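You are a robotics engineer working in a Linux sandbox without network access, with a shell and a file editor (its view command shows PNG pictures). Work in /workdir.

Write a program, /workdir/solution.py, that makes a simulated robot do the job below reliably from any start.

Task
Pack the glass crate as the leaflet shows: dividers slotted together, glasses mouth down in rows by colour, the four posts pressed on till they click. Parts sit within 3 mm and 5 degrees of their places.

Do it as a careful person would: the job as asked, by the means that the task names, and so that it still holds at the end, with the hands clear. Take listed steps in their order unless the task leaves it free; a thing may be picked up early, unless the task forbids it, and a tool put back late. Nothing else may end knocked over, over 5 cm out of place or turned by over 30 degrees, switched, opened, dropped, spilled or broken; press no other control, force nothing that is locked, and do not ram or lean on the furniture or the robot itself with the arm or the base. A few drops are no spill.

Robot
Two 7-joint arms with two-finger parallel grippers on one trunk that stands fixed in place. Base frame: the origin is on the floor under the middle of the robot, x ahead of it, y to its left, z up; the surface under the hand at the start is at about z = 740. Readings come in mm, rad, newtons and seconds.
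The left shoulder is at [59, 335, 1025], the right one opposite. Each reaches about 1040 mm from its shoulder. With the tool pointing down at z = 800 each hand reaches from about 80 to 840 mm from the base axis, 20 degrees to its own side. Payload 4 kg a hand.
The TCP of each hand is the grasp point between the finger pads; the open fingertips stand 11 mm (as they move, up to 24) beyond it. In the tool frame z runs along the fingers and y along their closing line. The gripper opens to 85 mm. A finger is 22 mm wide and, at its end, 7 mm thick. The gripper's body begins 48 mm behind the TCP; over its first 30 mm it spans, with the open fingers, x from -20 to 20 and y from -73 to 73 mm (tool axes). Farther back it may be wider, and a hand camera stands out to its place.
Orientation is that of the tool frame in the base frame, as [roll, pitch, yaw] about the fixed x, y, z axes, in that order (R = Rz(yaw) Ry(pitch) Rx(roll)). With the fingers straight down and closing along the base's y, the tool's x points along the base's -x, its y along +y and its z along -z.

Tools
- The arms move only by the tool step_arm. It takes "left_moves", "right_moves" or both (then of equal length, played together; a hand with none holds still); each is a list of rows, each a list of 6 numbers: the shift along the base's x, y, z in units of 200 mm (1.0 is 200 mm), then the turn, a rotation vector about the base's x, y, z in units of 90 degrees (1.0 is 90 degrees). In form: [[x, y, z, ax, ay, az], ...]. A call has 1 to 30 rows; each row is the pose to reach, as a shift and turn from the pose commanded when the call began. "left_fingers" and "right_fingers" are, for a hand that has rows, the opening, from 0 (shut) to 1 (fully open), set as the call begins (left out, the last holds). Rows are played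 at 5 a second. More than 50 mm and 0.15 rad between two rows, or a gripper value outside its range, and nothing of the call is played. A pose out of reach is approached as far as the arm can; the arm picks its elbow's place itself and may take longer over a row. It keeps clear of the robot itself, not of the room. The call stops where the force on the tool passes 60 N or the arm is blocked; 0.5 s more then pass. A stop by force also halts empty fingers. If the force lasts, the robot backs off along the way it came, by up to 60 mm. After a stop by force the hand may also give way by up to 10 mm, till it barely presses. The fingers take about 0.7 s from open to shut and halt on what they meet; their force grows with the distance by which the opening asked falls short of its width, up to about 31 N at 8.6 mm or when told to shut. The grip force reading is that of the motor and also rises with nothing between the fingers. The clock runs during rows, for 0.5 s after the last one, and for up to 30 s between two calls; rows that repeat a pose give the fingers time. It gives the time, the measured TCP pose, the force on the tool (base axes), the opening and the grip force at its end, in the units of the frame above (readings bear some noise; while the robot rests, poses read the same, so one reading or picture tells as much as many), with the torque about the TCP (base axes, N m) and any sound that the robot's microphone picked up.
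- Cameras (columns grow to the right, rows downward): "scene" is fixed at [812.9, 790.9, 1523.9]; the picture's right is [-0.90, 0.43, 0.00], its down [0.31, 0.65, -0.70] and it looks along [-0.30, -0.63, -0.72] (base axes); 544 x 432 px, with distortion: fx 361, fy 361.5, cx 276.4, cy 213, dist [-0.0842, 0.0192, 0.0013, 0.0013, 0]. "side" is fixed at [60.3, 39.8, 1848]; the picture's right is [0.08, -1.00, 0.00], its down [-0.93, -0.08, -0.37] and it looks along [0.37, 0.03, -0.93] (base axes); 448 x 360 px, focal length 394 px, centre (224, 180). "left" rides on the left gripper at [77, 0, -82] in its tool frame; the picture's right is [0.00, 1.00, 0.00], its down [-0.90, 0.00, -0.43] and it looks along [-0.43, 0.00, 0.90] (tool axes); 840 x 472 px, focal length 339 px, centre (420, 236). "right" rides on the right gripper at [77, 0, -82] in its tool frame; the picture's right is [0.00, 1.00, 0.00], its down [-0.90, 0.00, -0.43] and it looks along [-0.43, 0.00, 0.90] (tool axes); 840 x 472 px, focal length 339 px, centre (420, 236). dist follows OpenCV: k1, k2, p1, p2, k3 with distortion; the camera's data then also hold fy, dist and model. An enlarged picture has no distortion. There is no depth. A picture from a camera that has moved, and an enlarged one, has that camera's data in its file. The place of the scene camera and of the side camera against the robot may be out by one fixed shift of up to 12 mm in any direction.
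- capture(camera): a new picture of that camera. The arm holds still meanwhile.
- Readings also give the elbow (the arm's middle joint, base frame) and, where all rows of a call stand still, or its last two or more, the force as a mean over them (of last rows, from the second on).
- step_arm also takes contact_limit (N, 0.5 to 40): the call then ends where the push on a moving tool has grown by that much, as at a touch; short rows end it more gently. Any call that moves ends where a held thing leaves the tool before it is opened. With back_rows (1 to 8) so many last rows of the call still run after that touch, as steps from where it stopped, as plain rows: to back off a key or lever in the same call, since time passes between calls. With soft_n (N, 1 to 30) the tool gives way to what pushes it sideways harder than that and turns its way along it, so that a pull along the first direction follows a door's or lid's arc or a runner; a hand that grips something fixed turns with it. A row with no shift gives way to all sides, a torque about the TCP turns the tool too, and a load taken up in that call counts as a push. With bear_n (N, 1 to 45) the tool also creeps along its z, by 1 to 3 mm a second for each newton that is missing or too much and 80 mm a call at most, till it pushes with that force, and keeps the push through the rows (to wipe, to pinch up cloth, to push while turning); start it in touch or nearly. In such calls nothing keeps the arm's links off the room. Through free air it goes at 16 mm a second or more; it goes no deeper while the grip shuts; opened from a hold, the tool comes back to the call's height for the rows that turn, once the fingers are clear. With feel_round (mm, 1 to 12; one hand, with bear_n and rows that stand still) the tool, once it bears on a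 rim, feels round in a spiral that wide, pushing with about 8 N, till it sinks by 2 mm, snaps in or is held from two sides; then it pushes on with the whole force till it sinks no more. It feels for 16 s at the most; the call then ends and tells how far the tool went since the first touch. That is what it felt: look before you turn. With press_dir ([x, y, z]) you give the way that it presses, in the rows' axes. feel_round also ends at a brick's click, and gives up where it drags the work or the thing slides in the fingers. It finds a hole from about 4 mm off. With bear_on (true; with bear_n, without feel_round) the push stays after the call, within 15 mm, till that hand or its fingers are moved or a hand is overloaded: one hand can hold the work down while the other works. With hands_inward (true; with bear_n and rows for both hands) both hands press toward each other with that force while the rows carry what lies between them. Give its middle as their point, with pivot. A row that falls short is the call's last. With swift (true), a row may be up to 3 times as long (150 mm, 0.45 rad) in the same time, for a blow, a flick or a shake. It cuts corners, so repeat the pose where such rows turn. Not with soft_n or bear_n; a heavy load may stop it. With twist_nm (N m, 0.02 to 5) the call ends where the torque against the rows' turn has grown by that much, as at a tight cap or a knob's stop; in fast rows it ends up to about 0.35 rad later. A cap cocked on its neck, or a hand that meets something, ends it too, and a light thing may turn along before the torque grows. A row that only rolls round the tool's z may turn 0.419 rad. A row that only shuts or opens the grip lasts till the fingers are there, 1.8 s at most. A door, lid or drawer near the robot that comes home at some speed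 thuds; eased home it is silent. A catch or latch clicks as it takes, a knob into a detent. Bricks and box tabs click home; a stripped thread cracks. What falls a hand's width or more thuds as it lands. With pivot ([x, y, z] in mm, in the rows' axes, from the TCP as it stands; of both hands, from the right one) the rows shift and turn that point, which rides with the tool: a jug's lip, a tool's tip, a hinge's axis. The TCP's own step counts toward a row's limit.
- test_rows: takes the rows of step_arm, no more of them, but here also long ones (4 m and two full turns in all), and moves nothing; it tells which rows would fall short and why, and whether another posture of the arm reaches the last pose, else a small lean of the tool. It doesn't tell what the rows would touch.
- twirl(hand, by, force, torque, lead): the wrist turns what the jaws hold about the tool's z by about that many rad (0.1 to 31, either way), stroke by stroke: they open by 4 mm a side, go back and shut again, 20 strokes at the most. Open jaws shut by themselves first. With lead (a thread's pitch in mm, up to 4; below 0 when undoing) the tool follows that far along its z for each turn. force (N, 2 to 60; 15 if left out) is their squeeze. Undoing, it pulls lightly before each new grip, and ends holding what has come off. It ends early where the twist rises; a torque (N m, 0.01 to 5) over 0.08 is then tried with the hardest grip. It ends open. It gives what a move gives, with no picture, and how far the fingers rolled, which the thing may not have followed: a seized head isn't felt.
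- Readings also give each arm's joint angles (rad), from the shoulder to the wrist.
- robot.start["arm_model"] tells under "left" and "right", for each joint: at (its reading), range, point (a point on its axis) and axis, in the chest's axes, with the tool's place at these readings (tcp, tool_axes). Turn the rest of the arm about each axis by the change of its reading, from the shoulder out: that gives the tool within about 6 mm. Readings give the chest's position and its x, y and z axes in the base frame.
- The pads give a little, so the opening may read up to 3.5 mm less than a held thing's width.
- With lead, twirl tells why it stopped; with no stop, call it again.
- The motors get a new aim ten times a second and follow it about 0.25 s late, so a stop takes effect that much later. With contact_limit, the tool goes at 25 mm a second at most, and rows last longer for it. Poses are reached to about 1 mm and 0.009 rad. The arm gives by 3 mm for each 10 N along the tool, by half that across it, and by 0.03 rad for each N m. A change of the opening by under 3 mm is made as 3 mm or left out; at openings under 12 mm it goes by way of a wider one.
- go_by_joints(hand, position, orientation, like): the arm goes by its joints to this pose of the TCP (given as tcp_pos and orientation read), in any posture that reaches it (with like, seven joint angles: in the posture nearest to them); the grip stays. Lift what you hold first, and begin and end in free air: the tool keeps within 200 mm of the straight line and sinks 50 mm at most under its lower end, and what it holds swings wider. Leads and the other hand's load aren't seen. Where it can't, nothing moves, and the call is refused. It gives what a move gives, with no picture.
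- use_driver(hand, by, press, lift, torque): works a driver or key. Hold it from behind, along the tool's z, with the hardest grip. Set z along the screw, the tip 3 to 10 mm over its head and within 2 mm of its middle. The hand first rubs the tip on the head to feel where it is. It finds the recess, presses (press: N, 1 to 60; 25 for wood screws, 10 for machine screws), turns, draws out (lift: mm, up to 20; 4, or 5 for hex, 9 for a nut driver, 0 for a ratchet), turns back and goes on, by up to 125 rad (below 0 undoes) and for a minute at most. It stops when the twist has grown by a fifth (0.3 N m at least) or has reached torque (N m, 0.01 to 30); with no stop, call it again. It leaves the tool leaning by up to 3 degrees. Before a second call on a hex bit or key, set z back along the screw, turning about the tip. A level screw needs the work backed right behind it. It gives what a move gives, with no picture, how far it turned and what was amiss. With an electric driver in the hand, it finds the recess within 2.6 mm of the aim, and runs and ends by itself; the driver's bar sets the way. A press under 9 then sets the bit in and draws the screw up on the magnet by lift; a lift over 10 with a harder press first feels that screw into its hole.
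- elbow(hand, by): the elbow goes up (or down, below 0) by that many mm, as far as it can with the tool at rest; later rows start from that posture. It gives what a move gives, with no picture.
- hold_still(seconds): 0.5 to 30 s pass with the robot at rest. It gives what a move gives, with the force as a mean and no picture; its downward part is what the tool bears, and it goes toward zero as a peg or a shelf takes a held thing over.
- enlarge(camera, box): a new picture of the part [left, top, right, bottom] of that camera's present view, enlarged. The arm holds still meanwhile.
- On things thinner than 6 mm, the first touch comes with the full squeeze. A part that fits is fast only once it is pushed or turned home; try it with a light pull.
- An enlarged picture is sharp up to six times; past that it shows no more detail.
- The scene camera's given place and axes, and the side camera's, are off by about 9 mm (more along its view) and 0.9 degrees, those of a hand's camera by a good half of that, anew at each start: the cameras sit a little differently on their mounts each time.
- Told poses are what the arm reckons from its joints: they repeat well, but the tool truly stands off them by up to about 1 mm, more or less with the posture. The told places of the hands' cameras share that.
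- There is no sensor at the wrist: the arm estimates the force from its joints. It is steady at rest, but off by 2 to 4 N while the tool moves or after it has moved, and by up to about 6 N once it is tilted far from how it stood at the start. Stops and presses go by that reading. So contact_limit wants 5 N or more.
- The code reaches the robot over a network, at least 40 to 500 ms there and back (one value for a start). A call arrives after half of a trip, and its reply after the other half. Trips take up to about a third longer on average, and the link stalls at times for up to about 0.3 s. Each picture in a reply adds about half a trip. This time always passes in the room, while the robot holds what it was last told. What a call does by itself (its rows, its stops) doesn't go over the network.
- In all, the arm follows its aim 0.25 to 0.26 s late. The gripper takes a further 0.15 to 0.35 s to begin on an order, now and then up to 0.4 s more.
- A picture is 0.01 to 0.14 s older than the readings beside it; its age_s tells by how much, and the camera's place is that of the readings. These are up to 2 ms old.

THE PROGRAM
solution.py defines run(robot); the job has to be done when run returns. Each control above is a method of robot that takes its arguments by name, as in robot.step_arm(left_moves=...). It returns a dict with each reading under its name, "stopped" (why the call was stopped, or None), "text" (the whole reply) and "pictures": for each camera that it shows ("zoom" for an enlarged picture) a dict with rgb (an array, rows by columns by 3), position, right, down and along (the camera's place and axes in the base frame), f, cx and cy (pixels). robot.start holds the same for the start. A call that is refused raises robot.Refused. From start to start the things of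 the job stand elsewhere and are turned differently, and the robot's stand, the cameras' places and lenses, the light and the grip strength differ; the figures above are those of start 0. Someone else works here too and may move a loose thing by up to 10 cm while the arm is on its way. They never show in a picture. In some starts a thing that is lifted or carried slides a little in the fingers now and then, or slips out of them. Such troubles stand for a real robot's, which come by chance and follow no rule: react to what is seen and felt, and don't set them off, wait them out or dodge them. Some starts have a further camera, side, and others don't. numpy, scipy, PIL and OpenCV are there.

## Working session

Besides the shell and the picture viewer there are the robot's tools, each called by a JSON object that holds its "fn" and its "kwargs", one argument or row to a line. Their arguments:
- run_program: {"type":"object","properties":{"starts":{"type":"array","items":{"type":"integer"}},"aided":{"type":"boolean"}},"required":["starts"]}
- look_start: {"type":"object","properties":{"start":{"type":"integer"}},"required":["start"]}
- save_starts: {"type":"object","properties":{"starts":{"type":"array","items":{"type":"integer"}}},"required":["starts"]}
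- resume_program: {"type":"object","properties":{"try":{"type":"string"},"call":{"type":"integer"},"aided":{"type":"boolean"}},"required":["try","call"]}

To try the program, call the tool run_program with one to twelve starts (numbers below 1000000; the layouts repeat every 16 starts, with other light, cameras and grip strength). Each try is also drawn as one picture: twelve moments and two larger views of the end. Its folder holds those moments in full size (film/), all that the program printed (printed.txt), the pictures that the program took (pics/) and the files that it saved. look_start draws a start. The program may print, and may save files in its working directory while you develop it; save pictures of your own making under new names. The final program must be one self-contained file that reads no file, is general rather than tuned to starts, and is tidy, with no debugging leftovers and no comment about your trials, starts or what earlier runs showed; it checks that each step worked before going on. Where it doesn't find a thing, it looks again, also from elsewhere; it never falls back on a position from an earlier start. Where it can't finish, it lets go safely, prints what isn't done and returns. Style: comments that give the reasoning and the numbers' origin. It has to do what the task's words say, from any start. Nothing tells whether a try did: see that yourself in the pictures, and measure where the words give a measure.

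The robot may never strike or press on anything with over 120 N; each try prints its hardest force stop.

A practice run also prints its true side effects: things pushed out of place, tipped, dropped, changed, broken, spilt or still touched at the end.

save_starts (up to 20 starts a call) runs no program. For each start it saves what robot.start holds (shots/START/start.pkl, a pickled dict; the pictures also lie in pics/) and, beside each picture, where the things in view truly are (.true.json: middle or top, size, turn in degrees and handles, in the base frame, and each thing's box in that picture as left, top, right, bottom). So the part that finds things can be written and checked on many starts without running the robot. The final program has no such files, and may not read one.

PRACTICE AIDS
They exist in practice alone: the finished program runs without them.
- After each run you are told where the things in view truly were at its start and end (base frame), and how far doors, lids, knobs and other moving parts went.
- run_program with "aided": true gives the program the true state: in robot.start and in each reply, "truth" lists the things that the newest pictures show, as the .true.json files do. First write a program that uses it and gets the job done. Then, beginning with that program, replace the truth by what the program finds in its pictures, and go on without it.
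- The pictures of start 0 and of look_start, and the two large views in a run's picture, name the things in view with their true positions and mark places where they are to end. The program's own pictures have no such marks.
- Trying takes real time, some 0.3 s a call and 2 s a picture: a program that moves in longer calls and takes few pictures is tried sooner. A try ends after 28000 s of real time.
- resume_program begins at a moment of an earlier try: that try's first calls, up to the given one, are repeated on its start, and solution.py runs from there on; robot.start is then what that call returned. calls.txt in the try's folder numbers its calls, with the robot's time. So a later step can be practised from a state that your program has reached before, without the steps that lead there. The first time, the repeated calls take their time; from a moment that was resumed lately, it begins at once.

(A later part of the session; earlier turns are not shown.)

```bash
cd /workdir; cat dev/p6_hand.py
```

```text
# ---------------------------------------------------------------------------
# Moving a hand
# ---------------------------------------------------------------------------
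UPPER_ARM, FOREARM = 421.0, 314.0
TRAVEL_HEIGHT = 900.0       # a held glass hangs 64 mm lower and still clears the others
DIVIDER_TRAVEL_HEIGHT = 866.0       # it hangs 45 mm lower and meets nothing over 800 high
LONGEST_CALL = 22           # rows; they turn by under half a turn, which a rotation vector can hold
PARKED = {"left": np.array([460.0, 420.0, 950.0]), "right": np.array([480.0, -350.0, 950.0])}


class Dropped(Setback):
    """What the hand held has left it, at `place`."""

    def __init__(self, part, place):
        super().__init__(f"the {part.name} slipped out of the fingers")
        self.place = place


class OutOfReach(Setback):
    """The arm couldn't get where it was sent."""


def stand_of(axes):
    """A tool's stand as a yaw about its own axis and a lean (a rotation vector) from straight down."""
    along = axes[:, 2]
    lean = unit(np.cross(along, UP)) * angle_between(along, -UP)
    return bearing(-turned_by(-lean) @ axes[:, 0]), lean


def raised_elbow(wrist):
    """The elbow at its highest for this place of the wrist, both from the shoulder."""
    distance, out = np.linalg.norm(wrist), unit(wrist)
    foot = min((distance ** 2 + UPPER_ARM ** 2 - FOREARM ** 2) / (2 * distance), UPPER_ARM)
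    return foot * out + np.sqrt(UPPER_ARM ** 2 - foot ** 2) * unit(UP - out[2] * out)


def gentle_shares(rows):
    """How far along a move of this many full rows each row is, with short ones at both ends."""
    pace = np.r_[0.4, np.ones(int(np.ceil(rows)) - 1), 0.7, 0.3] if rows > 1 else np.array([0.6, 0.4])
    return np.cumsum(pace) / pace.sum()


def hand_boxes(opening):
    """The half of the hand at +y, as boxes (lowest and highest corner) in the tool frame."""
    half, tip = opening / 2, fingertip(opening)
    return np.array([((-11, half, tip - 38), (11, half + 7, tip)),               # pad
                     ((-9, half + 7, tip - 45), (9, half + 14, tip - 10)),       # its back
                     ((-16, half, tip - 60), (16, half + 24, tip - 34)),         # knuckle
                     ((-20, 0, -78), (20, half + 36, tip - 48)),                 # links
                     ((-40, 0, -150), (40, 45, -78)),                            # body
                     ((-57, 0, -125), (-30, 25, -85)),                           # cable box
                     ((55, 0, -170), (103, 48, -82)),                            # camera
                     ((-48, 0, -330), (60, 48, -150))])                          # wrist


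def hand_skin(tcp, axes, opening, count=2):
    """For each of the hand's boxes and each side, count x count x count points that span it."""
    boxes, shares = hand_boxes(opening), box_corners(*[np.linspace(0, 1, count)] * 3)
    points = boxes[:, :1] + shares * (boxes[:, 1:] - boxes[:, :1])
    return np.stack([points, points * [1, -1, 1]], axis=1) @ axes.T + tcp


def hand_clearance(tcp, axes, opening, points, most=15.0):
    """The distance, up to `most`, from the hand to the nearest of these points."""
    boxes = hand_boxes(opening)
    local = (points - tcp) @ axes
    local[:, 1] = np.abs(local[:, 1])
    local = local[np.all((local > boxes.min(axis=(0, 1)) - most) & (local < boxes.max(axis=(0, 1)) + most), axis=1)]
    outside = np.maximum(boxes[:, None, 0] - local, local - boxes[:, None, 1])
    distances = np.linalg.norm(np.maximum(outside, 0), axis=-1) + np.minimum(outside.max(axis=-1), 0)
    return distances.min(initial=most)


class Hand:
    """One arm with its gripper and camera."""

    def __init__(self, robot, side):
        self.robot, self.side = robot, side
        self.mount = np.zeros(6)
        self.held = None            # the part in the fingers, in the tool's frame
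        self.grasp = None           # how it was taken
        self.wall = -1e4            # the y of a wall beside this arm
        self.clicks = 0
        self.read(robot.start)

    def read(self, reply):
        self.reply = reply
        self.tcp = np.array(reply[self.side + "_tcp_pos"], float)
        self.axes = Rotation.from_euler("xyz", reply[self.side + "_orientation"]).as_matrix()
        self.opening = reply[self.side + "_width"]
        self.force = np.array(reply[self.side + "_force"], float)  #D
        self.joints, self.elbow = reply[self.side + "_joint angles"], reply[self.side + "_elbow"]
        self.yaw, self.lean = stand_of(self.axes)
        self.clicks += any(line.startswith("heard") and ("snap" in line or "click" in line)
                           for line in reply["text"].splitlines())
        if self.held and (self.opening < self.grasp.width / 2 or "held thing left" in (reply.get("stopped") or "")):
            part, self.held = self.held, None
            raise Dropped(part, self.tcp)
        return reply

    @property
    def carried(self):
        """The held part in the base frame."""
        return self.held.out_of(self.tcp, self.axes)

    @property
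    def travel_height(self):
        return DIVIDER_TRAVEL_HEIGHT if self.held and self.held.kind == "divider" else TRAVEL_HEIGHT

    def middle_yaw(self, place):
        """Amid the wrist's one turn of travel the camera looks back at the shoulder."""
        return bearing(np.asarray(place) - SHOULDER[self.side]) + 180.0

    def wrist(self, place, axes):
        """From the shoulder to the wrist joint."""
        return np.asarray(place) - WRIST_BACK * axes[:, 2] - SHOULDER[self.side]

    def bend_and_roll(self, place, axes):
        """The last two joints with the elbow up, from how the forearm lies in the tool's frame."""
        reach = self.wrist(place, axes)
        forearm = (reach - raised_elbow(reach)) @ axes
        return angle_between(forearm, UP), bearing(forearm)

    def strain(self, place, axes):
        """How awkward a pose is: near 0 well inside the arm's range, 1 or more at its limits."""
        reach = self.wrist(place, axes)
        distance = np.linalg.norm(reach)
        if not 250 < distance < UPPER_ARM + FOREARM:
            return 9.0
        bend, roll = np.abs(self.bend_and_roll(place, axes))
        wrist, camera = SHOULDER[self.side] + reach, place + axes @ CAMERA_PLACE
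        # The elbow folds to 243 mm. The wrist rolls by 175 degrees and bends by 117; nearly straight
        # it may flip. It keeps some 60 mm from the base's axis, and from the wall.
        return max((distance - 660) / 55, (340 - distance) / 65, (bend - 95) / 17, (35 - bend) / 35,
                   (roll - 130) / 40, np.sqrt(roll / 1800),
                   (190 - apart(wrist, (0, 0))) / 80, (self.wall + 130 - min(wrist[1], camera[1])) / 50)

    @property
    def wound_up(self):
        """Whether the shoulder or the wrist has gone over into its mirror posture. That reaches
        the same poses, but meets the stops of the rolling joints."""
        return max(np.abs(self.joints[0:5:2])) > 1.5 or self.joints[5] < 0.3

    def unwind(self):
        """Brings the arm, high over its parking place, into the posture with the elbow up and the
        rolling joints amid their travel."""
        home = np.r_[PARKED[self.side][:2], 1090.0]
        with contextlib.suppress(OutOfReach):
            self.rise(home[2])
        try:
            self.read(self.robot.go_by_joints(hand=self.side, position=home.tolist(), orientation=[np.pi, 0.0, 0.0],
                                              like=[0.0, 0.1, 0.0, 1.5, 0.0, 1.5, 0.0]))
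        except self.robot.Refused:
            self.go(home, tool_axes(180))

    def park(self):
        if self.wound_up:
            self.unwind()
        self.rise()
        if apart(self.tcp, PARKED[self.side]) > 60 or np.linalg.norm(self.lean) > 10:
            self.go(PARKED[self.side], tool_axes(180))

    def play(self, poses, opening=None, **options):
        """One call of step_arm. The rows are counted from the pose as read, while the robot
        counts from the pose last commanded: that takes out what the last move left over."""
        rows = [[*((place - self.tcp) / 200).tolist(),
                 *(Rotation.from_matrix(axes @ self.axes.T).as_rotvec(degrees=True) / 90).tolist()]
                for place, axes in poses]
        options[self.side + "_moves"] = rows
        if opening is not None:
            options[self.side + "_fingers"] = float(np.clip(opening / FULLY_OPEN, 0, 1))
        try:
            return self.read(self.robot.step_arm(**options))
        except self.robot.Refused as refusal:
            raise Setback(f"a move of the {self.side} arm was refused ({refusal})") from None

    def play_freely(self, poses, opening=None):
        for first in range(0, len(poses), LONGEST_CALL):
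            reply = self.play(poses[first:first + LONGEST_CALL], opening)
            if reply["stopped"] or "out of reach" in reply["text"]:
                raise OutOfReach(f"the {self.side} arm didn't get there ({reply['stopped'] or 'out of reach'})")

    def path(self, place, axes):
        """Poses from here to there that start and end gently. TCP and wrist go straight, but
        bend outward where the wrist would pass closer to the shoulder than the elbow folds."""
        yaw, lean = stand_of(axes)
        turn, shares = wrapped(yaw - self.yaw), np.linspace(0, 1, 41)
        nearest = min(300.0, *(np.hypot(*self.wrist(*end)[:2]) for end in ((self.tcp, self.axes), (place, axes))))

        def pose(share):
            turned = turned_by(self.lean + share * (lean - self.lean)) @ tool_axes(self.yaw + share * turn)
            point = self.tcp + share * (place - self.tcp)
            out = self.wrist(point, turned) * [1, 1, 0]
            return point + unit(out) * max(0.0, nearest - np.linalg.norm(out)), turned

        if np.linalg.norm(place - self.tcp) > 100 or abs(turn) + np.linalg.norm(lean - self.lean) > 30:
            # The hand turns the long way round where the short one would take the wrist past its stop.
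            rolls = np.array([self.bend_and_roll(*pose(share))[1] for share in shares])
            turn -= 360 * np.round((rolls[0] + wrapped(np.diff(rolls)).sum()) / 360)
        points, stands = map(np.array, zip(*map(pose, shares)))
        # A row may go 50 mm and turn by 8.6 degrees; a load is carried more gently.
        ways = np.linalg.norm(np.diff(points, axis=0), axis=1) / (30.0 if self.held else 45.0)
        turns = np.degrees(Rotation.from_matrix(stands[1:] @ stands[:-1].transpose(0, 2, 1)).magnitude()) / 7.5
        rows = np.r_[0, np.cumsum(np.maximum(ways, turns) + 1e-6)]
        return [pose(share) for share in np.interp(gentle_shares(rows[-1]) * rows[-1], rows, shares)]

    def go(self, place, axes, opening=None, rest=0):
        """A move through free air. The elbow, 65 mm in radius, swings out by up to 14 mm a row
        as the hand turns, so near the wall the move goes in stretches with the elbow raised between."""
        poses = self.path(np.array(place, float), axes)
        poses += poses[-1:] * rest
        while poses:
            upright = SHOULDER[self.side] + raised_elbow(self.wrist(self.tcp, self.axes))
            if self.elbow[1] < min(self.wall + 170, upright[1] - 25):
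                print('   elbow', np.round(self.elbow), upright.round(), self.wall)  #D
                with contextlib.suppress(self.robot.Refused):
                    self.read(self.robot.elbow(hand=self.side, by=float(upright[2] - self.elbow[2] + 20)))
                print('      ->', np.round(self.elbow))  #D
            rows = int(np.clip((self.elbow[1] - self.wall - 85) / 14, 4, LONGEST_CALL))
            self.play_freely(poses[:rows], opening)
            del poses[:rows]

    def pose_at(self, place, axes):
        """Like `go`, and then takes out what is left: moves end up to 1 mm and 0.5 degrees off."""
        self.go(place, axes, rest=2)
        if np.linalg.norm(self.tcp - place) > 0.5:
            self.go(place, axes, rest=1)

    def shift(self, way, step):
        self.play_freely([(self.tcp + share * way, self.axes) for share in gentle_shares(np.linalg.norm(way) / step)])

    def rise(self, height=None):
        way = (height or self.travel_height) - self.tcp[2]
        if way > 1:
            self.shift(way * UP, 30.0 if self.held else 45.0)

    def travel(self, place, axes, opening=None):
        """Up, across and down to `place`."""
        self.rise()
        self.go([place[0], place[1], max(place[2], self.travel_height)], axes, opening)
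        self.go(place, axes, rest=2)

    def feel(self, way, limit=8.0, step=2.5):
        """Goes by `way` and tells whether a touch stopped it. The arm follows 0.25 s late and
        gives 0.3 mm a newton, so each mm of `step` adds up to 4 N to a touch."""
        places = np.linspace(self.tcp, self.tcp + way, int(np.linalg.norm(way) / step) + 2)[1:]
        for part in np.array_split(places, (len(places) + 29) // 30):
            if self.play([(place, self.axes) for place in part], contact_limit=limit)["stopped"]:
                return True
        return False

    def feel_round(self, width, push):
        """Searches in a spiral for the way down, and pushes on when it has found it."""
        self.play([(self.tcp, self.axes)] * 2, bear_n=push, feel_round=width, press_dir=[0.0, 0.0, -1.0])

    def grip(self, opening):
        self.play([(self.tcp, self.axes)] * 2, opening)

    def close_on(self, grasp):
        """Shuts the fingers, and checks by their opening that the part is between them."""
        self.grip(0)
        print('   gripped', self.opening, self.tcp - grasp.tcp, self.force)  #D
        if abs(self.opening - grasp.width) > min(4.0, grasp.width / 2):
            self.grip(grasp.width + grasp.play)
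            raise Setback(f"the fingers didn't close on the {grasp.part.name}")
        self.grasp, self.held = grasp, grasp.part.within(self.tcp, self.axes)
        self.held.origin[1] += grasp.held.middle[1] - self.held.middle[1]      # the fingers centre it

    def let_go(self, wider, away=45.0 * UP):
        """Opens the fingers and leaves the part, which it returns as it was left."""
        part, self.held = self.carried, None
        self.grip(max(self.opening, self.grasp.width) + wider)
        self.shift(away, 15.0)
        return part

    def look(self):
        picture = self.robot.capture(camera=self.side)["pictures"][self.side]
        return View(picture, self.tcp, self.axes, self.opening, self.mount).veil_fingers()

    def look_from(self, eye, axes):
        """Brings the camera to `eye` and takes a picture once the arm is at rest."""
        self.rise()
        self.go(eye - axes @ CAMERA_PLACE, axes, None if self.held else FULLY_OPEN, rest=2)
        view = self.look()
        if self.held:
            view.veil(self.carried.skin())
        return view

    def look_at(self, place, height, yaw, back, obstacles=np.zeros((0, 3))):
        """A picture of a place on the table from about `height` over it and `back` before it,
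        with the yaw and tilt near this one that suit the arm best."""
        options = []
        for turn, tilt, higher in itertools.product(range(-30, 31, 10), (0, -10, 10, -20, 20), (0, 70)):
            eye, axes = np.r_[place[:2], TABLE + height + higher] - back * heading(yaw), tool_axes(yaw + turn, tilt)
            tcp = eye - axes @ CAMERA_PLACE
            options.append((4 * self.strain(tcp, axes) ** 2 + abs(turn) / 60 + abs(tilt) / 30 + higher / 50
                            + 15 - hand_clearance(tcp, axes, FULLY_OPEN, obstacles), (eye, axes)))
        return self.look_from(*cheapest(options))
```

```bash
cd /workdir; cat dev/p9_job.py
```

```text
# ---------------------------------------------------------------------------
# The job
# ---------------------------------------------------------------------------
# Over its place a part is first held high enough to clear all that is in the crate, then just
# over what it has to enter.
LOOK_HEIGHT = {"divider": 74.0, "glass": 72.0, "post": 32.0}
ENTRY_HEIGHT = {"divider": 45.0, "glass": 45.0, "post": 16.0}
# How much lower than reckoned the floor is felt for; a divider's height in the hand shows poorly.
OVERTRAVEL = {"divider": 20.0, "glass": 3.0}
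OPEN_TO_LEAVE = {"divider": 12.0, "glass": 7.0, "post": 8.0}        # more than the part's width
LEAST_SHARE = {"divider": 0.5, "glass": 0.33, "post": 0.5}          # of its edges, for a part to count as seen
DETOUR = {PACK: 0.0, SHIFT: 2.4, PASS: 3.0}
MEETING_HEIGHT = 960.0      # a level hand's camera hangs 103 mm lower, and clears the packed crate
TRIES = 6


class NoRoom(Setback):
    """There is nowhere to put down what a hand holds."""


class Job(Scene):
    def __init__(self, robot):
        super().__init__(robot)
        self.failed = []        # poses (TCP, axes) that didn't work

    # ----- choosing how -----
    def pose_cost(self, hand, tcp, axes, openings, obstacles):
        """0 for a pose that is easy and has room all round; from about 3 on it is likely to fail."""
        strain = max(hand.strain(tcp, axes), hand.strain(np.r_[tcp[:2], TRAVEL_HEIGHT], axes))
        if strain > 2:
            return 99.0
        over_floor = hand_skin(tcp, axes, max(openings))[2:, ..., 2].min() - TRAY       # all but the fingers
        room = min(over_floor, *(hand_clearance(tcp, axes, opening, obstacles) for opening in openings))
        failures = sum(1 + 2 * (np.trace(axes.T @ other_axes) > 2.8)                    # within 25 degrees
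                       for other, other_axes in self.failed if np.linalg.norm(tcp - other) < 30)
        return 6 * strain ** 2 + max(0.0, 8 - room) ** 2 / 25 + 6 * max(0.0, 0.5 - room) + failures

    def grasp_cost(self, hand, grasp, obstacles):
        return (self.pose_cost(hand, grasp.tcp, grasp.axes, (grasp.width, grasp.width + grasp.play), obstacles)
                + grasp.lean / 60 + 2 / grasp.play + DETOUR[grasp.use] + grasp.width / 60 * (grasp.use == SHIFT))

    def packing_options(self, hand, grasp, held, place):
        """Pairs of cost and yaw for putting a part that is held like this into its place."""
        target = self.in_place(place)
        obstacles = self.obstacles(target.origin, but=grasp.part)
        deepest = target.origin - 3 * UP * (place.kind == "post")          # the pads give under the press
        yaws = bearing(target.axes[:, 0]) + np.arange(0, 360, 180 if place.kind == "divider" else 15)
        return [(self.pose_cost(hand, *pose_for(held, deepest, yaw), [grasp.width + OPEN_TO_LEAVE[place.kind]], obstacles), yaw)
                for yaw in yaws]

    def grasp_options(self, hand, parts, place=None, use=None):
        """Pairs of cost and (hand, grasp) for taking one of these parts, and for packing it there."""
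        options, packing = [], {}
        for part in parts:
            obstacles = self.obstacles(part.middle, but=part)
            # What lies in the crate is in the way of all else; a doubtful find may be false.
            urgency = 8.0 * self.over_crate(part) - 4 * max(0.0, SURE_SHARE - part.share)
            grasps = grasps_of(part, use)
            holds = [tuple(np.round(grasp.held.origin)) if place and grasp.use == PACK else None for grasp in grasps]
            for hold, grasp in zip(holds, grasps):
                if hold and hold not in packing:
                    packing[hold] = min(self.packing_options(hand, grasp, grasp.held, place))[0]
            later = min((packing[hold] for hold in holds if hold), default=0.0)         # for one that is taken twice
            options += [(self.grasp_cost(hand, grasp, obstacles) + packing.get(hold, later) - urgency, (hand, grasp))
                        for hold, grasp in zip(holds, grasps)]
        return options

    def choose(self, place):
        """The hand and the grasp by which a part gets to this place most easily."""
        parts = [part for part in self.loose if part.name == place.name]
        hand = self.hand_for(place.kind)
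        options = self.grasp_options(hand, parts, place)
        if any(self.hand_near(part.middle) is not hand for part in parts):
            options += [(cost + 1, choice) for cost, choice in self.grasp_options(self.other(hand), parts, place)]
        if not options:
            raise Setback(f"no {place.name} was found that can be taken")
        hand, grasp = cheapest(options)
        print('chose', grasp.part.name, grasp.part.middle.round(), hand.side, grasp.use, 'yaw %.0f lean %.0f w %.0f+%.0f cost %.2f' % (stand_of(grasp.axes)[0], grasp.lean, grasp.width, grasp.play, min(o[0] for o in options)), np.round(grasp.point), 't', hand.reply['time_s'])  #D
        return hand, grasp

    # ----- taking and putting down -----
    def take(self, hand, grasp):
        """Looks at the part again from just above, since it may have been moved, and takes it."""
        part, closing = grasp.part, grasp.axes[:, 1]
        up = unit(UP - closing[2] * closing)            # along the pads
        # Where a search has found it again after a failure, a poorer picture has to do.
        again = any(np.linalg.norm(tcp - grasp.tcp) < 70 for tcp, _ in self.failed)
        self.make_way(hand)
        self.failed.append((grasp.tcp, grasp.axes))     # until it has worked
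        self.trouble = part.middle
        hand.travel(grasp.tcp + 50 * up, grasp.axes, grasp.width + grasp.play)
        for _ in range(3):
            # A picture that was aimed well off may show a divider's far end only, which
            # leaves its length and its height mixed up.
            expected = grasp.part.moved(np.r_[grasp.part.origin[:2], part.origin[2]])
            seen = seen_closely(hand.look(), expected)
            print('   refind', seen.origin - part.origin, round(seen.share, 2))  #D
            if seen.share < LEAST_SHARE[part.kind] * (0.7 if again else 1.0):
                raise Setback(f"the {part.name} isn't where it was")
            grasp = grasp.on(seen)
            hand.pose_at(grasp.tcp + 50 * up, grasp.axes)
            if np.linalg.norm(seen.middle - expected.middle) < 7:
                break
        met = hand.feel(grasp.tcp + 10 * up * grasp.to_floor - hand.tcp, step=5.0)
        if grasp.to_floor and not met and hand.feel(grasp.tcp - hand.tcp, 6.0, 1.5):
            # The tips are aimed 3 mm under the part; they reach farther as they close.
            met = (hand.tcp - grasp.tcp) @ up > 5.5
            print('   floor', hand.tcp - grasp.tcp, hand.force)  #D
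            hand.shift(1.2 * up, 2.0)
        if met:
            raise Setback(f"the fingers met something on their way to the {part.name}")
        hand.close_on(grasp)
        self.failed.pop()
        self.trouble = None
        self.loose.remove(part)
        self.stands += [seen.origin] if seen.kind == "glass" and seen.lean < 1 else []
        hand.shift(20 * up, 10.0)
        hand.rise()

    def rests_for(self, grasp):
        """Poses in which a part that is held by this grasp could be put down: behind the crate, in a
        holder or before the crate, where a glass stood, or on the tray that the dividers have left."""
        part, yaw = grasp.part, wrapped(self.crate[2], 90)
        if part.kind != "post" and grasp.use != PASS:
            part = part.moved(part.origin, np.eye(3))
        spots = [(np.r_[self.crate[:2], TABLE] + far * heading(yaw), yaw + 90) for far in (160, -145)]
        if part.kind == "divider":
            spots += [(holder.origin, bearing(holder.axes[:, 0])) for holder in self.holders if part.lean < 1]
        else:
            on_tray = [self.tray.origin + x * self.tray.axes[:, 0] for x in (-60, -20, 20, 60) if part.kind == "post"]
            spots = spots[:1] + [(spot, 0) for spot in self.stands + on_tray]
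        part = part.within(np.r_[part.middle[:2], part.skin()[:, 2].min()], turn_z(bearing(part.axes[:, 0])))
        return [part.out_of(spot, turn_z(yaw + turn)) for spot, yaw in spots
                for turn in range(0, 360, 180 if part.kind == "divider" else 30)]

    def set_aside(self, hand):
        """Puts the held part down on a free spot, so that it is easy to take from there, and returns it."""
        options = []
        for rest in self.rests_for(hand.grasp):
            grasp, obstacles = hand.grasp.on(rest), self.obstacles(rest.middle)
            room = np.linalg.norm(obstacles - rest.middle, axis=1).min(initial=45.0)
            cost = self.pose_cost(hand, grasp.tcp, grasp.axes, [grasp.width + 10], obstacles) + (45 - room) / 4
            if cost < 12 and grasp.lean < 60 and not self.over_crate(rest):
                options.append((cost + min([9.0] + [self.grasp_cost(hand, g, obstacles) for g in grasps_of(rest, PACK)[:3]]), grasp))
        if not options:
            raise NoRoom(f"the {hand.side} hand reaches no free spot for the {hand.held.name}")
        grasp = cheapest(options)
        self.make_way(hand)
        hand.travel(grasp.tcp + 50 * UP, grasp.axes)
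        hand.pose_at(grasp.tcp + 50 * UP, grasp.axes)
        hand.feel(-38 * UP, step=5.0)
        # A part that hangs askew touches early, and turns in the fingers as they go on.
        for _ in range(4):
            height = hand.tcp[2]
            hand.feel((grasp.tcp[2] - 2 - height) * UP, 6.0, 1.5)
            if hand.tcp[2] > height - 3 or hand.tcp[2] < grasp.tcp[2] + 2:
                break
        print('   laid', grasp.part.middle, hand.tcp - grasp.tcp, hand.force)  #D
        part = hand.let_go(10)
        part.share, self.trouble = 1.0, part.middle
        self.loose.append(part)
        return part

    def look_in_hand(self, hand):
        """A picture that tells how the part lies in the fingers, and in which it is then veiled.
        A part slides the way that is down, now or when it was lifted."""
        view = hand.look()
        downs = [-hand.axes[2], -hand.grasp.axes[2]]
        held = seen_in_hand(view, hand.held, downs[:1 + (angle_between(*downs) > 20)])
        print('   held', held.middle - hand.held.middle, 'tilt %.1f' % (upright_tilt(held) - upright_tilt(hand.held)), round(held.share, 2), 'w', hand.opening)  #D
        if held.share > (0.4 if np.linalg.norm(held.middle - hand.held.middle) < 4 else 0.6):
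            hand.held = held
        if held.kind == "glass" and hand.grasp.use == PACK:
            colour = glass_colour([view], hand.carried)
            if colour not in (None, held.colour):
                hand.held.colour = hand.grasp.part.colour = colour
                raise Setback(f"the glass in the hand is {colour}")
        view.veil(hand.carried.skin())
        return view

    # ----- from hand to hand, for a part that doesn't stand as it is to be packed -----
    def meeting(self, giver, taker):
        """The giver's pose (TCP, axes) and the taker's grasp that suit both arms best. Each arm
        stays on its own side, and they meet beside the crate where they can."""
        held, across = giver.held, unit(SHOULDER[taker.side] - SHOULDER[giver.side])
        skin = hand_skin(np.zeros(3), np.eye(3), giver.grasp.width + giver.grasp.play, 4).reshape(-1, 3)
        widest = max(grasp.play for grasp in grasps_of(held, PACK, 180))
        takes = [((30 - hand_clearance(g.tcp, g.axes, g.width + g.play, skin, 30.0)) ** 2 / 150, g)
                 for g in grasps_of(held, PACK, 180) if g.play == widest]
        gives = []
        for aside in (-220, 0, 220):
            spot = np.array([430.0, self.crate[1] + aside, MEETING_HEIGHT])
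            obstacles = self.obstacles(spot)
            obstacles = obstacles[obstacles[:, 2] > MEETING_HEIGHT - 130]
            for lean, swing, yaw in itertools.product((10, 30, 45, 60, 75, 88), (0, -30, 30, -60, 60), range(0, 360, 30)):
                axes = turned_by(lean * heading(bearing(across) + swing - 90)) @ tool_axes(yaw)
                tcp = spot - axes @ held.middle
                cost = max(self.pose_cost(giver, place, axes, [giver.grasp.width], obstacles)
                           for place in (tcp, tcp - 80 * across - 60 * axes[:, 2]))
                gives.append((cost + 0.8 * (aside == 0) + lean / 200 + axes[0, 2] ** 2, tcp, axes, obstacles))
        best = (12.0, None)
        for (cost, tcp, axes, obstacles), (crowding, grasp) in itertools.product(sorted(gives, key=lambda give: give[0]), takes):
            along = axes @ grasp.axes[:, 2]
            if cost + crowding < best[0] and along[2] < 0.04 and along @ across < 0.1:
                grasp = grasp.on(held.out_of(tcp, axes))
                total = cost + crowding + grasp.lean / 200 + along[0] ** 2 + max(
                    self.pose_cost(taker, grasp.tcp - back * along, grasp.axes, [grasp.width], obstacles) for back in (0, 130))
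                best = min(best, (total, (tcp, axes, grasp)), key=lambda option: option[0])
        if best[1] is None:
            raise Setback(f"the hands can't pass the {held.name} as it is held")
        print('   meeting %.2f' % best[0], best[1][0], best[1][1][:, 2], best[1][2].tcp, best[1][2].axes[:, 2])  #D
        return best[1]

    def hand_over(self, giver):
        """Passes the held part to the other hand, which it returns."""
        taker = self.other(giver)
        self.look_in_hand(giver)
        tcp, axes, grasp = self.meeting(giver, taker)
        along, own_side = grasp.axes[:, 2], 80 * unit(SHOULDER[giver.side] * [0, 1, 0])
        self.make_way(giver)
        self.failed += [(tcp, axes), (grasp.tcp, grasp.axes)]
        giver.rise(MEETING_HEIGHT - 20)
        giver.park()
        taker.rise(grasp.tcp[2] - 130 * along[2])
        taker.go(grasp.tcp - 130 * along, grasp.axes, grasp.width + grasp.play)
        try:
            giver.go(tcp + own_side, axes)
            giver.pose_at(tcp, axes)
            self.look_in_hand(giver)
            grasp = grasp.on(giver.carried)
            taker.go(grasp.tcp - 50 * along, grasp.axes, rest=2)
            seen = seen_in_air(taker.look(), giver.carried, giver.axes)
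            print('   in air', (seen.middle - giver.carried.middle) @ grasp.axes, angle_between(seen.axes[:, 2], giver.carried.axes[:, 2]), round(seen.share, 2))  #D
            grasp = grasp.on(seen) if seen.share > 0.4 else grasp
            taker.pose_at(grasp.tcp - 50 * grasp.axes[:, 2], grasp.axes)
            if taker.feel(grasp.tcp - taker.tcp, step=4.0):
                raise Setback(f"the {taker.side} hand met something on its way to the {grasp.part.name}")
            taker.close_on(grasp)
            giver.let_go(giver.grasp.play, -60 * giver.axes[:, 2])
            del self.failed[-2:]
        finally:
            taker.shift(-120 * taker.axes[:, 2], 20.0)
            giver.shift(own_side, 20.0)
        giver.park()
        return taker

    # ----- packing -----
    def fetch(self, place):
        """Takes a part for this place and returns the hand. Where a fallen one lies hemmed in, what
        leaves the fingers no room is moved away first."""
        for _ in range(3):
            hand, grasp = self.choose(place)
            room, nearest = min([(15.0, None)] + [(hand_clearance(grasp.tcp, grasp.axes, grasp.width + grasp.play, part.skin()), part)
                                                  for part in self.loose if part.name != place.name], key=lambda pair: pair[0])
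            options = self.grasp_options(hand, [nearest]) if room < 0.5 else []
            if all(cost > 12 for cost, _ in options):
                break
            print('   clearing', nearest.name, nearest.middle, room)  #D
            self.take(*cheapest(options))
            self.set_aside(hand)
        self.take(hand, grasp)
        return hand

    def regrasp(self, hand, place):
        """Returns the hand that holds this one's part, once it is held the way it can be packed."""
        if hand.grasp.use == PASS:
            return self.hand_over(hand)
        if hand.grasp.use == SHIFT:
            options = self.grasp_options(hand, [self.set_aside(hand)], place, PACK)
            if not options:
                raise Setback(f"the {place.name} didn't come to lie flat")
            self.take(*cheapest(options))
        return hand

    def aim(self, hand, place, yaw):
        """Carries the held part over its place. From a picture of both it works out the hand's
        pose with the part in its place."""
        kind = place.kind
        tcp, axes = pose_for(hand.held, self.in_place(place).origin, yaw)
        # A divider is drawn back so that the far wall shows, a post so that its peg does.
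        aside = {"divider": -35.0, "glass": 0.0, "post": 14.0 if upright_tilt(hand.held) > -25 else -22.0}[kind]
        hand.travel(tcp + LOOK_HEIGHT[kind] * UP + aside * heading(yaw), axes)
        view = self.look_in_hand(hand)
        if kind == "post":
            peg, share = fit_peg(view, self.crate, place.origin)
            print('   peg', peg - self.in_place(place).origin, round(share, 2))  #D
            if share < 0.6:
                self.crate_lost(hand)
            target = place.moved(peg)
        else:
            target = self.in_place(place, self.crate_in(hand, view))
        if kind == "divider":
            yaw += wrapped(bearing(target.axes[:, 0]) - bearing(axes @ hand.held.axes[:, 0]), 180)
        return pose_for(hand.held, np.r_[target.origin[:2], self.in_place(place).origin[2]], yaw)

    def press_on(self, hand, seat):
        """Presses a held post down till it clicks, which takes about 15 N; from 28 N on it slides
        in the fingers. The peg's top is 10 mm over its seat."""
        clicks = hand.clicks
        hand.feel((seat - hand.tcp[2] - 8) * UP, step=1.5)
        print('   touched', hand.tcp[2] - seat, hand.force)  #D
        for push in (20, 27):
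            if hand.clicks == clicks:
                hand.feel(-14 * UP, push, 1.0)
                print('   pressed', hand.tcp[2] - seat, hand.force)  #D
            if hand.clicks == clicks and hand.tcp[2] - seat > 5:
                hand.feel_round(4, 20)
                print('   felt round', hand.tcp[2] - seat, hand.force)  #D

    def press_from_above(self, hand, post):
        """Presses a post that is on its peg with the shut fingertips, harder than a grip can:
        push fits go home with 30 N at most."""
        tcp = post.at(POST_HEIGHT * UP) + (fingertip(0) + 20) * UP
        self.make_way(hand)
        hand.travel(tcp, tool_axes(hand.middle_yaw(tcp)), 0.0)
        hand.pose_at(tcp, hand.axes)
        clicks = hand.clicks
        hand.feel(-26 * UP, step=1.5)
        if hand.clicks == clicks:
            hand.feel(-18 * UP, 35.0, 1.0)
        print('   pressed top', hand.tcp - tcp, hand.force)  #D
        hand.shift(30 * UP, 10.0)

    def lower_in(self, hand, place, yaw):
        """One attempt to bring the held part into its place, where it is then let go. Caught on a
        wall or a divider it stops 18 mm or more too high; a little less is a slide in the fingers."""
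        kind, clicks = place.kind, hand.clicks
        tcp, axes = self.aim(hand, place, yaw)
        hand.pose_at(tcp + LOOK_HEIGHT[kind] * UP, axes)
        if hand.feel((ENTRY_HEIGHT[kind] - LOOK_HEIGHT[kind]) * UP, step=5.0):
            return False
        hand.pose_at(tcp + ENTRY_HEIGHT[kind] * UP, axes)
        print('   aimed', hand.tcp - tcp)  #D
        if kind == "post":
            self.press_on(hand, tcp[2])
        else:
            hand.feel((tcp[2] - hand.tcp[2] - OVERTRAVEL[kind]) * UP)
        print('   lowered', hand.tcp - tcp, hand.force)  #D
        # A post that has come down its peg sticks there; pulling it off would lift the crate.
        if hand.clicks == clicks and hand.tcp[2] - tcp[2] > (4 if kind == "post" else 12):
            return False
        self.trouble = hand.tcp         # until the part has been seen in its place
        hand.let_go(OPEN_TO_LEAVE[kind])
        if kind == "post" and hand.clicks == clicks:
            self.press_from_above(hand, self.in_place(place))
        return True

    def insert(self, hand, place):
        for _ in range(3):
            self.make_way(hand)
            options = self.packing_options(hand, hand.grasp, hand.held, place)
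            yaw = cheapest(options)
            print('   place yaw %.0f cost %.2f' % (yaw, min(options)[0]))  #D
            try:
                if self.lower_in(hand, place, yaw):
                    return
                print(f"The {place.name} didn't go in.")
                if place.kind == "divider":         # caught at one end it has turned in the fingers
                    break
            except OutOfReach as setback:
                print(f"Setback: {setback}.")
                self.failed.append(pose_for(hand.held or hand.grasp.held, self.in_place(place).origin, yaw))
                if not hand.held:
                    raise
            hand.shift(45 * UP, 10.0)
        raise Setback(f"the {place.name} wouldn't go in")

    def check(self, hand, place):
        """Looks whether the part sits in its place. A divider's height shows only from the side."""
        hand.rise()
        if place.kind == "divider":
            middle = in_crate(self.crate, -2.5 * place.origin * [1, 1, 0])
            hand.go(np.r_[middle[:2], TRAVEL_HEIGHT + 20], tool_axes(hand.yaw), rest=2)
        view = hand.look()
        target = self.in_place(place, None if place.kind == "post" else self.crate_in(hand, view))
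        seen = seen_in_place([view], target)
        print('   check', (seen.middle - target.middle) @ target.axes, '%.1f deg' % angle_between(seen.axes[:, 2], UP), round(seen.share, 2))  #D
        if seen.share < 0.35 or not sits_in(seen, target):
            raise Setback(f"the {place.name} isn't seen in its place")

    def pack(self, place):
        for hand in self.hands:
            if hand.held and hand.held.name != place.name:
                self.set_aside(hand)
        hand = next((hand for hand in self.hands if hand.held), None)
        if not hand and (place.kind not in self.searched or all(part.name != place.name for part in self.loose)):
            self.search(place)
        if place in self.packed:
            return
        target, clicks = self.in_place(place), self.left.clicks + self.right.clicks
        on_peg = [part for part in self.loose if part.kind == "post" == place.kind and apart(part.middle, target.middle) < 6]
        if on_peg and not hand:
            hand = self.left
            self.loose.remove(on_peg[0])
            self.press_from_above(hand, target)
        else:
            hand = self.regrasp(hand or self.fetch(place), place)
            self.insert(hand, place)
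        if place.kind != "post" or self.left.clicks + self.right.clicks == clicks:
            self.check(hand, place)
        self.trouble = None
        self.packed.append(place)

    def inspect(self, tolerance):
        """Looks the packed glasses over from two sides, as they have play in their cells and later
        work may have shifted them. One that is off by more than `tolerance` is to be packed anew."""
        hand, sights = self.right, {place: [] for place in self.packed if place.kind == "glass"}
        self.make_way(hand)
        for side in (-60, 60):
            view = hand.look_at(self.crate, 250, hand.middle_yaw(in_crate(self.crate, UP)) + side, 70)
            crate = self.crate_in(hand, view)
            for place, seen in sights.items():
                seen.append(seen_in_place([view], self.in_place(place, crate)))
                seen[-1].origin -= self.in_place(place, crate).origin
        for place, seen in sights.items():
            off = np.average([s.origin for s in seen], axis=0, weights=[s.share ** 2 + 1e-3 for s in seen])
            print('inspect', place.name, off @ turn_z(self.crate[2]), [(s.origin[:2].round(1).tolist(), round(s.share, 2)) for s in seen])  #D
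            if np.hypot(*off[:2]) > tolerance:
                self.packed.remove(place)
                self.loose.append(self.in_place(place).moved(self.in_place(place).origin + off))
                self.loose[-1].share = 1.0

    def recover(self):
        """After a setback both hands go up, and what they hold is put down to be taken anew."""
        for hand in self.hands:
            if hand.tcp[2] < hand.travel_height - 40:
                hand.shift(30 * UP, 10.0)
            hand.rise()
        for hand in self.hands:
            if hand.held:
                with contextlib.suppress(NoRoom):       # it is then tried again as it is held
                    self.set_aside(hand)

    def persist(self, step, *arguments):
        for tries in range(TRIES):
            try:
                if tries:
                    self.recover()
                return step(*arguments)
            except Setback as setback:
                print(f"Setback: {setback}.")
                self.searched.clear()
                if isinstance(setback, Dropped):
                    self.trouble = setback.place
        raise Setback(f"a step failed {TRIES} times over")

    def do(self):
        """Packs up to the last glass and then up to the last post, each time till all sits well.
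        Of the 3 mm allowed, the pictures' own error takes some."""
        self.persist(self.prepare)
        for kinds, tolerances in ((("divider", "glass"), (2.2, 2.6, None)), (("glass", "post"), (2.6, 2.8, None))):
            for tolerance in tolerances:
                waiting = [place for place in self.places if place.kind in kinds and place not in self.packed]
                for place in waiting:
                    if place not in self.packed:
                        self.persist(self.pack, place)
                if waiting and tolerance:
                    self.persist(self.inspect, tolerance)

    def leave(self):
        """Takes the hands clear. What one still holds is set aside, or else lowered till it rests."""
        for hand in self.hands:
            with contextlib.suppress(Setback):
                hand.rise()
                if hand.held:
                    self.set_aside(hand)
            with contextlib.suppress(Setback):
                if hand.held:
                    hand.feel((TABLE - hand.tcp[2]) * UP, 6.0)
                    hand.let_go(10)
                hand.park()


def run(robot):
    job = Job(robot)
    try:
        job.do()
    except Setback as setback:
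        print(f"Giving up: {setback}.")
    job.leave()
    undone = [place.name for place in job.places if place not in job.packed]
    print("Not packed: " + ", ".join(undone) if undone else "The crate is packed.")
```

```bash
cd /workdir; grep -n "" runs/017_start45/joints.txt | tail -75 | cut -c1-200
```

```text
345:796.5 left [510.5 423.3 774.2] yaw -90 [-0.52  1.02  0.14  1.48 -0.75  1.29 -0.48] [ 368.8  512.  1245.8] [ 0.  -1.9  1.5] 21.7
346:798.0 left [510.1 423.9 794.6] yaw -90 [-0.52  0.98  0.15  1.48 -0.74  1.32 -0.51] [ 361.2  507.  1259. ] [ 1.3 -1.7  1.6] 21.7
347:799.9 left [510.  423.8 899.9] yaw -90 [-0.51  0.8   0.16  1.45 -0.7   1.49 -0.64] [ 321.9  482.1 1317. ] [ 0.9 -1.   0.5] 21.7
348:805.3 left [470.6 254.  899.7] yaw 112 [-0.56  0.81 -0.53  1.58 -0.31  1.25  1.45] [ 313.8  495.9 1316.8] [ 0.8 -1.9  1.2] 21.7
349:807.6 left [457.  198.6 900.6] yaw 60 [-0.56  0.91 -0.79  1.57 -0.13  1.22  2.06] [ 333.9  511.  1288. ] [-0.8 -2.   2.6] 21.7
350:809.5 left [457.3 198.5 854.1] yaw 60 [-0.55  0.99 -0.76  1.6  -0.1   1.13  2.09] [ 352.9  517.9 1260.8] [-0.4 -1.6  1.1] 21.7
351:811.8 left [468.  217.5 855.7] yaw 60 [-0.57  1.   -0.75  1.54 -0.08  1.18  2.11] [ 351.9  525.  1256.1] [-0.5 -2.2  1.3] 21.7
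352:813.0 left [468.  217.4 855.8] yaw 60 [-0.57  1.   -0.75  1.54 -0.08  1.18  2.11] [ 351.9  525.  1256.1] [-0.5 -2.4  1.2] 21.7
353:814.5 left [467.7 216.5 839.3] yaw 60 [-0.56  1.03 -0.74  1.55 -0.07  1.16  2.12] [ 359.   527.1 1246.1] [ 0.6 -0.8  2.4] 21.7
354:816.0 left [467.8 216.6 839.7] yaw 60 [-0.56  1.02 -0.74  1.55 -0.07  1.16  2.11] [ 358.7  524.  1247.8] [-0.2 -1.6  2.3] 21.7
355:820.0 left [467.8 216.9 823.4] yaw 60 [-0.55  1.05 -0.73  1.55 -0.06  1.13  2.12] [ 365.9  527.1 1237.2] [-0.2 -1.3  2.6] 21.7
356:823.0 left [467.6 216.9 821.8] yaw 60 [-0.56  1.06 -0.73  1.55 -0.06  1.13  2.13] [ 366.2  529.1 1234. ] [-0.1 -1.3  3. ] 21.7
357:824.5 left [468.8 217.2 821.7] yaw 60 [-0.55  1.06 -0.73  1.55 -0.06  1.13  2.12] [ 366.2  526.9 1235.9] [ 0.4 -2.1  2.3] 30.4
358:826.2 left [467.9 217.5 867.3] yaw 60 [-0.57  0.98 -0.76  1.54 -0.09  1.2   2.08] [ 347.9  523.  1263. ] [ 0.6 -0.4  0.4] 30.4
359:827.4 left [467.9 217.1 899.5] yaw 60 [-0.58  0.93 -0.78  1.52 -0.11  1.26  2.06] [ 335.1  519.1 1281. ] [ 0.3 -0.8  1.7] 30.4
360:832.6 left [450.  377.9 900. ] yaw -152 [-0.07  0.39  0.11  1.89 -0.09  0.89 -0.27] [ 220.1  346.2 1414.1] [ 0.7 -0.1 -0.3] 30.4
361:833.8 left [449.1 386.2 900.5] yaw -144 [-0.03  0.38  0.15  1.91 -0.07  0.86 -0.4 ] [ 215.9  340.  1415.1] [-0.6  0.  -0.3] 30.4
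362:835.7 left [449.  385.2 829.6] yaw -144 [-0.05  0.51  0.13  2.   -0.11  0.63 -0.38] [ 264.9  345.  1391.9] [ 0.   0.  -0.4] 30.4
363:837.5 left [449.  385.2 829.7] yaw -144 [-0.04  0.51  0.13  2.   -0.11  0.63 -0.38] [ 264.9  345.  1391.9] [ 0.   0.  -0.3] 30.4
364:838.8 left [450.2 385.6 829.9] yaw -144 [-0.05  0.51  0.13  1.99 -0.11  0.65 -0.37] [ 266.9  346.1 1391. ] [-0.4 -0.4 -0.7] 30.4
365:841.7 left [448.9 385.7 779.2] yaw -144 [-0.07  0.62  0.11  2.03 -0.13  0.5  -0.35] [ 304.9  352.  1366. ] [ 0.   0.7 -0.5] 30.4
366:843.2 left [448.9 385.7 779.2] yaw -144 [-0.07  0.62  0.11  2.03 -0.13  0.5  -0.35] [ 304.9  352.  1366. ] [ 0.   0.5 -0.7] 21.7
367:844.7 left [449.5 385.3 799.6] yaw -144 [-0.06  0.58  0.12  2.02 -0.12  0.56 -0.36] [ 289.9  349.1 1377. ] [ 0.4  0.2 -0.5] 21.7
368:846.6 left [449.1 385.8 900.1] yaw -144 [-0.03  0.38  0.16  1.91 -0.08  0.86 -0.4 ] [ 217.1  340.  1415.1] [-0.7 -0.4 -1. ] 21.7
369:850.6 left [518.3 399.8 899.3] yaw 150 [-0.24  0.52 -0.13  1.67  0.08  0.96  0.61] [ 261.9  384.1 1390.2] [-0.1  1.4 -0.1] 21.7
370:852.7 left [517.1 398.6 831. ] yaw 150 [-0.23  0.62 -0.12  1.76  0.09  0.76  0.6 ] [ 297.   392.1 1367.1] [-0.1 -0.1 -0.2] 21.7
371:854.3 left [517.3 399.3 830.6] yaw 150 [-0.22  0.62 -0.11  1.76  0.1   0.76  0.59] [ 298.   389.9 1366. ] [-0.9 -0.2  0.3] 21.7
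372:856.5 left [517.2 399.6 792.1] yaw 150 [-0.22  0.7  -0.1   1.78  0.11  0.67  0.58] [ 322.1  392.9 1348. ] [ 0.1  0.6 -0.9] 21.7
373:859.2 left [517.7 399.6 779. ] yaw 150 [-0.21  0.72 -0.09  1.79  0.11  0.63  0.58] [ 330.1  393.9 1341. ] [ 0.6 -0.3  0.3] 21.7
374:860.9 left [517.7 399.6 779. ] yaw 150 [-0.21  0.72 -0.09  1.79  0.11  0.63  0.58] [ 330.1  393.9 1341. ] [ 0.6 -0.1 -0.4] 31.6
375:862.6 left [517.6 399.2 824.2] yaw 150 [-0.22  0.64 -0.11  1.76  0.1   0.74  0.59] [ 302.   390.9 1363. ] [ 1.   0.9 -0.5] 31.6
376:864.2 left [517.6 400.  899.4] yaw 150 [-0.24  0.52 -0.13  1.68  0.08  0.95  0.61] [ 261.1  384.  1391. ] [ 0.3  1.  -1.3] 31.6
377:869.3 left [499.3 409.7 900.1] yaw -58 [-0.36  0.36  0.14  2.13 -1.    0.59 -0.8 ] [ 199.   389.1 1418.1] [ 1.1 -1.4 -1.2] 31.6
378:871.0 left [495.6 412.3 900.4] yaw -30 [-0.42  0.38  0.16  2.19 -1.21  0.64 -1.02] [ 200.   399.1 1414.9] [ 1.7 -0.8 -0.9] 31.6
379:872.9 left [495.3 411.5 825.5] yaw -30 [-0.47  0.57  0.1   2.25 -1.58  0.58 -0.58] [ 262.1  439.  1378. ] [ 1.4 -1.4 -1.4] 31.6
380:874.8 left [497.5 412.8 827.2] yaw -30 [-0.48  0.58  0.1   2.24 -1.57  0.58 -0.59] [ 261.9  440.9 1377. ] [-0.3 -1.8 -0.7] 31.6
381:876.1 left [496.8 412.3 826.8] yaw -30 [-0.48  0.58  0.09  2.25 -1.61  0.58 -0.55] [ 260.9  441.1 1377.1] [-0.2 -1.2 -1.3] 31.6
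382:879.0 left [497.3 411.7 776.1] yaw -30 [-0.46  0.73  0.12  2.27 -1.86  0.63 -0.27] [ 309.1  459.  1338.1] [ 1.4 -1.8 -0.4] 31.6
383:880.5 left [497.2 411.5 776.1] yaw -30 [-0.46  0.73  0.12  2.27 -1.86  0.63 -0.27] [ 309.1  459.  1338.1] [ 1.6 -1.9 -0.9] 21.7
384:882.0 left [497.4 412.2 795.8] yaw -30 [-0.47  0.67  0.1   2.26 -1.77  0.61 -0.38] [ 291.   453.1 1355.1] [ 1.7 -0.9 -0.7] 21.7
385:884.0 left [497.3 411.7 900.2] yaw -30 [-0.43  0.38  0.15  2.19 -1.23  0.63 -1.  ] [ 199.9  400.  1415.1] [ 1.9 -1.4 -1.7] 21.7
386:889.2 left [574.1 101.6 900.6] yaw 130 [ 1.38  0.77  0.97  1.93 -3.08 -0.24 -3.04] [ 125.    39.9 1322.9] [ 1.7 -1.1 -2.9] 21.7
387:891.3 left [574.4 102.4 945.5] yaw 130 [ 1.41  0.68  1.01  1.89 -3.04 -0.35 -3.01] [ 112.1   66.1 1348. ] [ 3.  -0.5 -3. ] 21.7
388:893.4 left [ 574.1  102.3 1090.5] yaw 130 [ 1.49  0.45  1.09  1.65 -2.93 -0.73 -2.94] [  84.1  143.  1401.1] [ 2.5 -0.6 -3. ] 21.7
389:897.5 left [ 459.4  420.3 1089.4] yaw -180 [-0.46  0.25 -0.32  1.44 -3.06 -1.46 -3.  ] [ 150.1  381.  1432.9] [-0.4 -1.5 -0.2] 21.7
390:898.6 left [ 465.6  401.9 1081.7] yaw -179 [-0.42  0.23 -0.33  1.49 -3.05 -1.4  -3.08] [ 145.   374.  1435.1] [-1.7  0.5 -0.2] 21.7
391:900.7 left [ 465.6  402.8 1127.4] yaw -179 [-0.41  0.23 -0.32  1.35 -3.05 -1.54 -3.06] [ 142.1  371.8 1435. ] [ 0.7 -0.3 -1.5] 21.7
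392:902.4 left [ 460.   419.7 1088.7] yaw 180 [-0.45  0.25 -0.3   1.44 -3.07 -1.46 -2.99] [ 150.   379.9 1432.9] [-0.6 -0.3 -0.4] 21.7
393:903.5 left [ 466.6  401.5 1082.1] yaw -179 [-0.41  0.24 -0.32  1.48 -3.05 -1.4  -3.06] [ 147.1  373.9 1434.1] [ 0.   0.8 -0.7] 21.7
394:905.5 left [ 466.6  401.9 1126.6] yaw -179 [-0.4   0.23 -0.31  1.35 -3.06 -1.54 -3.06] [ 143.7  371.9 1435.1] [ 0.2  0.6 -1.1] 21.7
395:908.2 left [ 459.7  420.3 1090. ] yaw -180 [-0.44  0.24 -0.29  1.45 -3.07 -1.45 -3.  ] [ 148.   377.8 1433. ] [ 1.1 -0.8 -0.8] 21.7
396:909.7 left [ 456.3  419.8 1035.9] yaw -177 [-0.4   0.39 -0.27  1.43 -3.05 -1.51 -3.07] [ 205.1  397.9 1414. ] [-0.8  0.7 -0.2] 21.7
397:912.2 left [ 455.8  419.8 1090.6] yaw -177 [-0.4   0.37 -0.27  1.28 -3.06 -1.67 -3.06] [ 197.   393.1 1418.1] [-0.3 -0.3 -0.5] 21.7
398:913.9 left [ 460.   419.8 1090.1] yaw -180 [-0.47  0.25 -0.33  1.44 -3.06 -1.46 -3.  ] [ 148.  381. 1433.] [ 1.   0.7 -1.2] 21.7
399:915.2 left [ 456.5  419.5 1036.7] yaw -177 [-0.4   0.39 -0.26  1.43 -3.06 -1.5  -3.06] [ 204.   397.1 1415. ] [-0.4  0.1 -0.3] 21.7
400:917.7 left [ 455.9  419.8 1090.6] yaw -177 [-0.39  0.37 -0.26  1.29 -3.06 -1.67 -3.05] [ 196.2  392.1 1418. ] [0.1 1.  0.1] 21.7
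401:919.4 left [ 460.   419.6 1089.2] yaw -180 [-0.47  0.26 -0.33  1.44 -3.06 -1.46 -3.  ] [ 151.   381.9 1431.9] [ 0.  -0.3 -0.8] 21.7
402:920.7 left [ 457.1  419.4 1036.6] yaw -177 [-0.39  0.39 -0.26  1.43 -3.06 -1.51 -3.06] [ 205.7  396.  1414. ] [-0.2  0.6  0.4] 21.7
403:923.2 left [ 456.6  419.5 1089.8] yaw -177 [-0.39  0.37 -0.25  1.29 -3.06 -1.67 -3.06] [ 198.1  392.1 1417.7] [0.5 0.6 0.7] 21.7
404:924.9 left [ 460.2  420.  1090.2] yaw 180 [-0.47  0.25 -0.32  1.44 -3.07 -1.46 -2.99] [ 150.2  382.  1433. ] [ 0.5  0.5 -1.1] 21.7
405:926.2 left [ 456.8  419.5 1035.4] yaw -177 [-0.39  0.39 -0.26  1.43 -3.06 -1.5  -3.06] [ 205.   396.1 1414.1] [-0.1 -0.2 -0.7] 21.7
406:928.6 left [ 456.   420.2 1091. ] yaw -177 [-0.39  0.37 -0.25  1.29 -3.06 -1.67 -3.05] [ 196.9  391.9 1417.9] [-0.1 -0.4 -1.1] 21.7
407:930.4 left [ 460.5  419.  1088.9] yaw -180 [-0.46  0.26 -0.32  1.44 -3.06 -1.46 -3.01] [ 151.1  381.  1433. ] [-0.1  0.2 -0.4] 21.7
408:931.7 left [ 456.4  419.7 1036.7] yaw -176 [-0.39  0.39 -0.26  1.43 -3.06 -1.51 -3.06] [ 205.   396.  1414.1] [-0.5  0.2 -0.3] 21.7
409:934.2 left [ 456.   419.6 1090.6] yaw -176 [-0.39  0.37 -0.25  1.29 -3.06 -1.67 -3.06] [ 197.   392.1 1418.1] [0.2 0.9 0.4] 21.7
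410:935.9 left [ 460.1  420.  1089.3] yaw 180 [-0.47  0.26 -0.33  1.44 -3.06 -1.46 -3.  ] [ 149.9  382.2 1433.1] [ 0.   0.4 -1. ] 21.7
411:937.4 left [ 456.2  420.8 1028.3] yaw -177 [-0.39  0.42 -0.25  1.42 -3.06 -1.51 -3.06] [ 214.1  399.8 1410. ] [-0.4  0.2  0.2] 21.7
412:943.9 left [456.2 420.3 955.5] yaw -177 [-0.36  0.47 -0.21  1.57 -3.06 -1.3  -3.06] [ 237.   403.1 1400.1] [-0.4 -0.2  0.5] 21.7
413:950.4 left [455.3 421.4 884.6] yaw -177 [-0.36  0.56 -0.19  1.68 -3.04 -1.11 -3.07] [ 268.1  413.1 1381.1] [0.2 0.7 1. ] 21.7
414:956.8 left [456.4 420.8 812.1] yaw -177 [-0.32  0.68 -0.14  1.75 -3.04 -0.92 -3.07] [ 310.2  419.  1351.9] [-0.3  0.   1. ] 21.7
415:960.1 left [456.1 420.7 786.7] yaw -177 [-0.32  0.73 -0.13  1.77 -3.03 -0.85 -3.07] [ 324.   421.9 1339.1] [0.  0.  1.9] 21.7
416:961.6 left [456.1 420.7 786.7] yaw -177 [-0.32  0.73 -0.13  1.77 -3.03 -0.85 -3.07] [ 324.   421.9 1339.1] [-0.1  0.2  1. ] 32.5
417:963.3 left [456.7 420.6 831.8] yaw -177 [-0.32  0.65 -0.14  1.74 -3.05 -0.96 -3.06] [ 298.1  415.1 1361. ] [-0.4  0.1 -0.6] 32.5
418:965.6 left [ 456.3  420.4 1090.2] yaw -177 [-0.39  0.39 -0.26  1.26 -3.06 -1.7  -3.06] [ 204.1  395.9 1413.9] [-0.2  1.   0.5] 32.5
419:979.4 left [ 459.9  420.  1089.8] yaw 180 [-0.24  0.23 -0.01  1.45  0.    1.46  0.23] [ 153.   358.  1434.2] [ 0.   1.  -0.7] 32.5
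```

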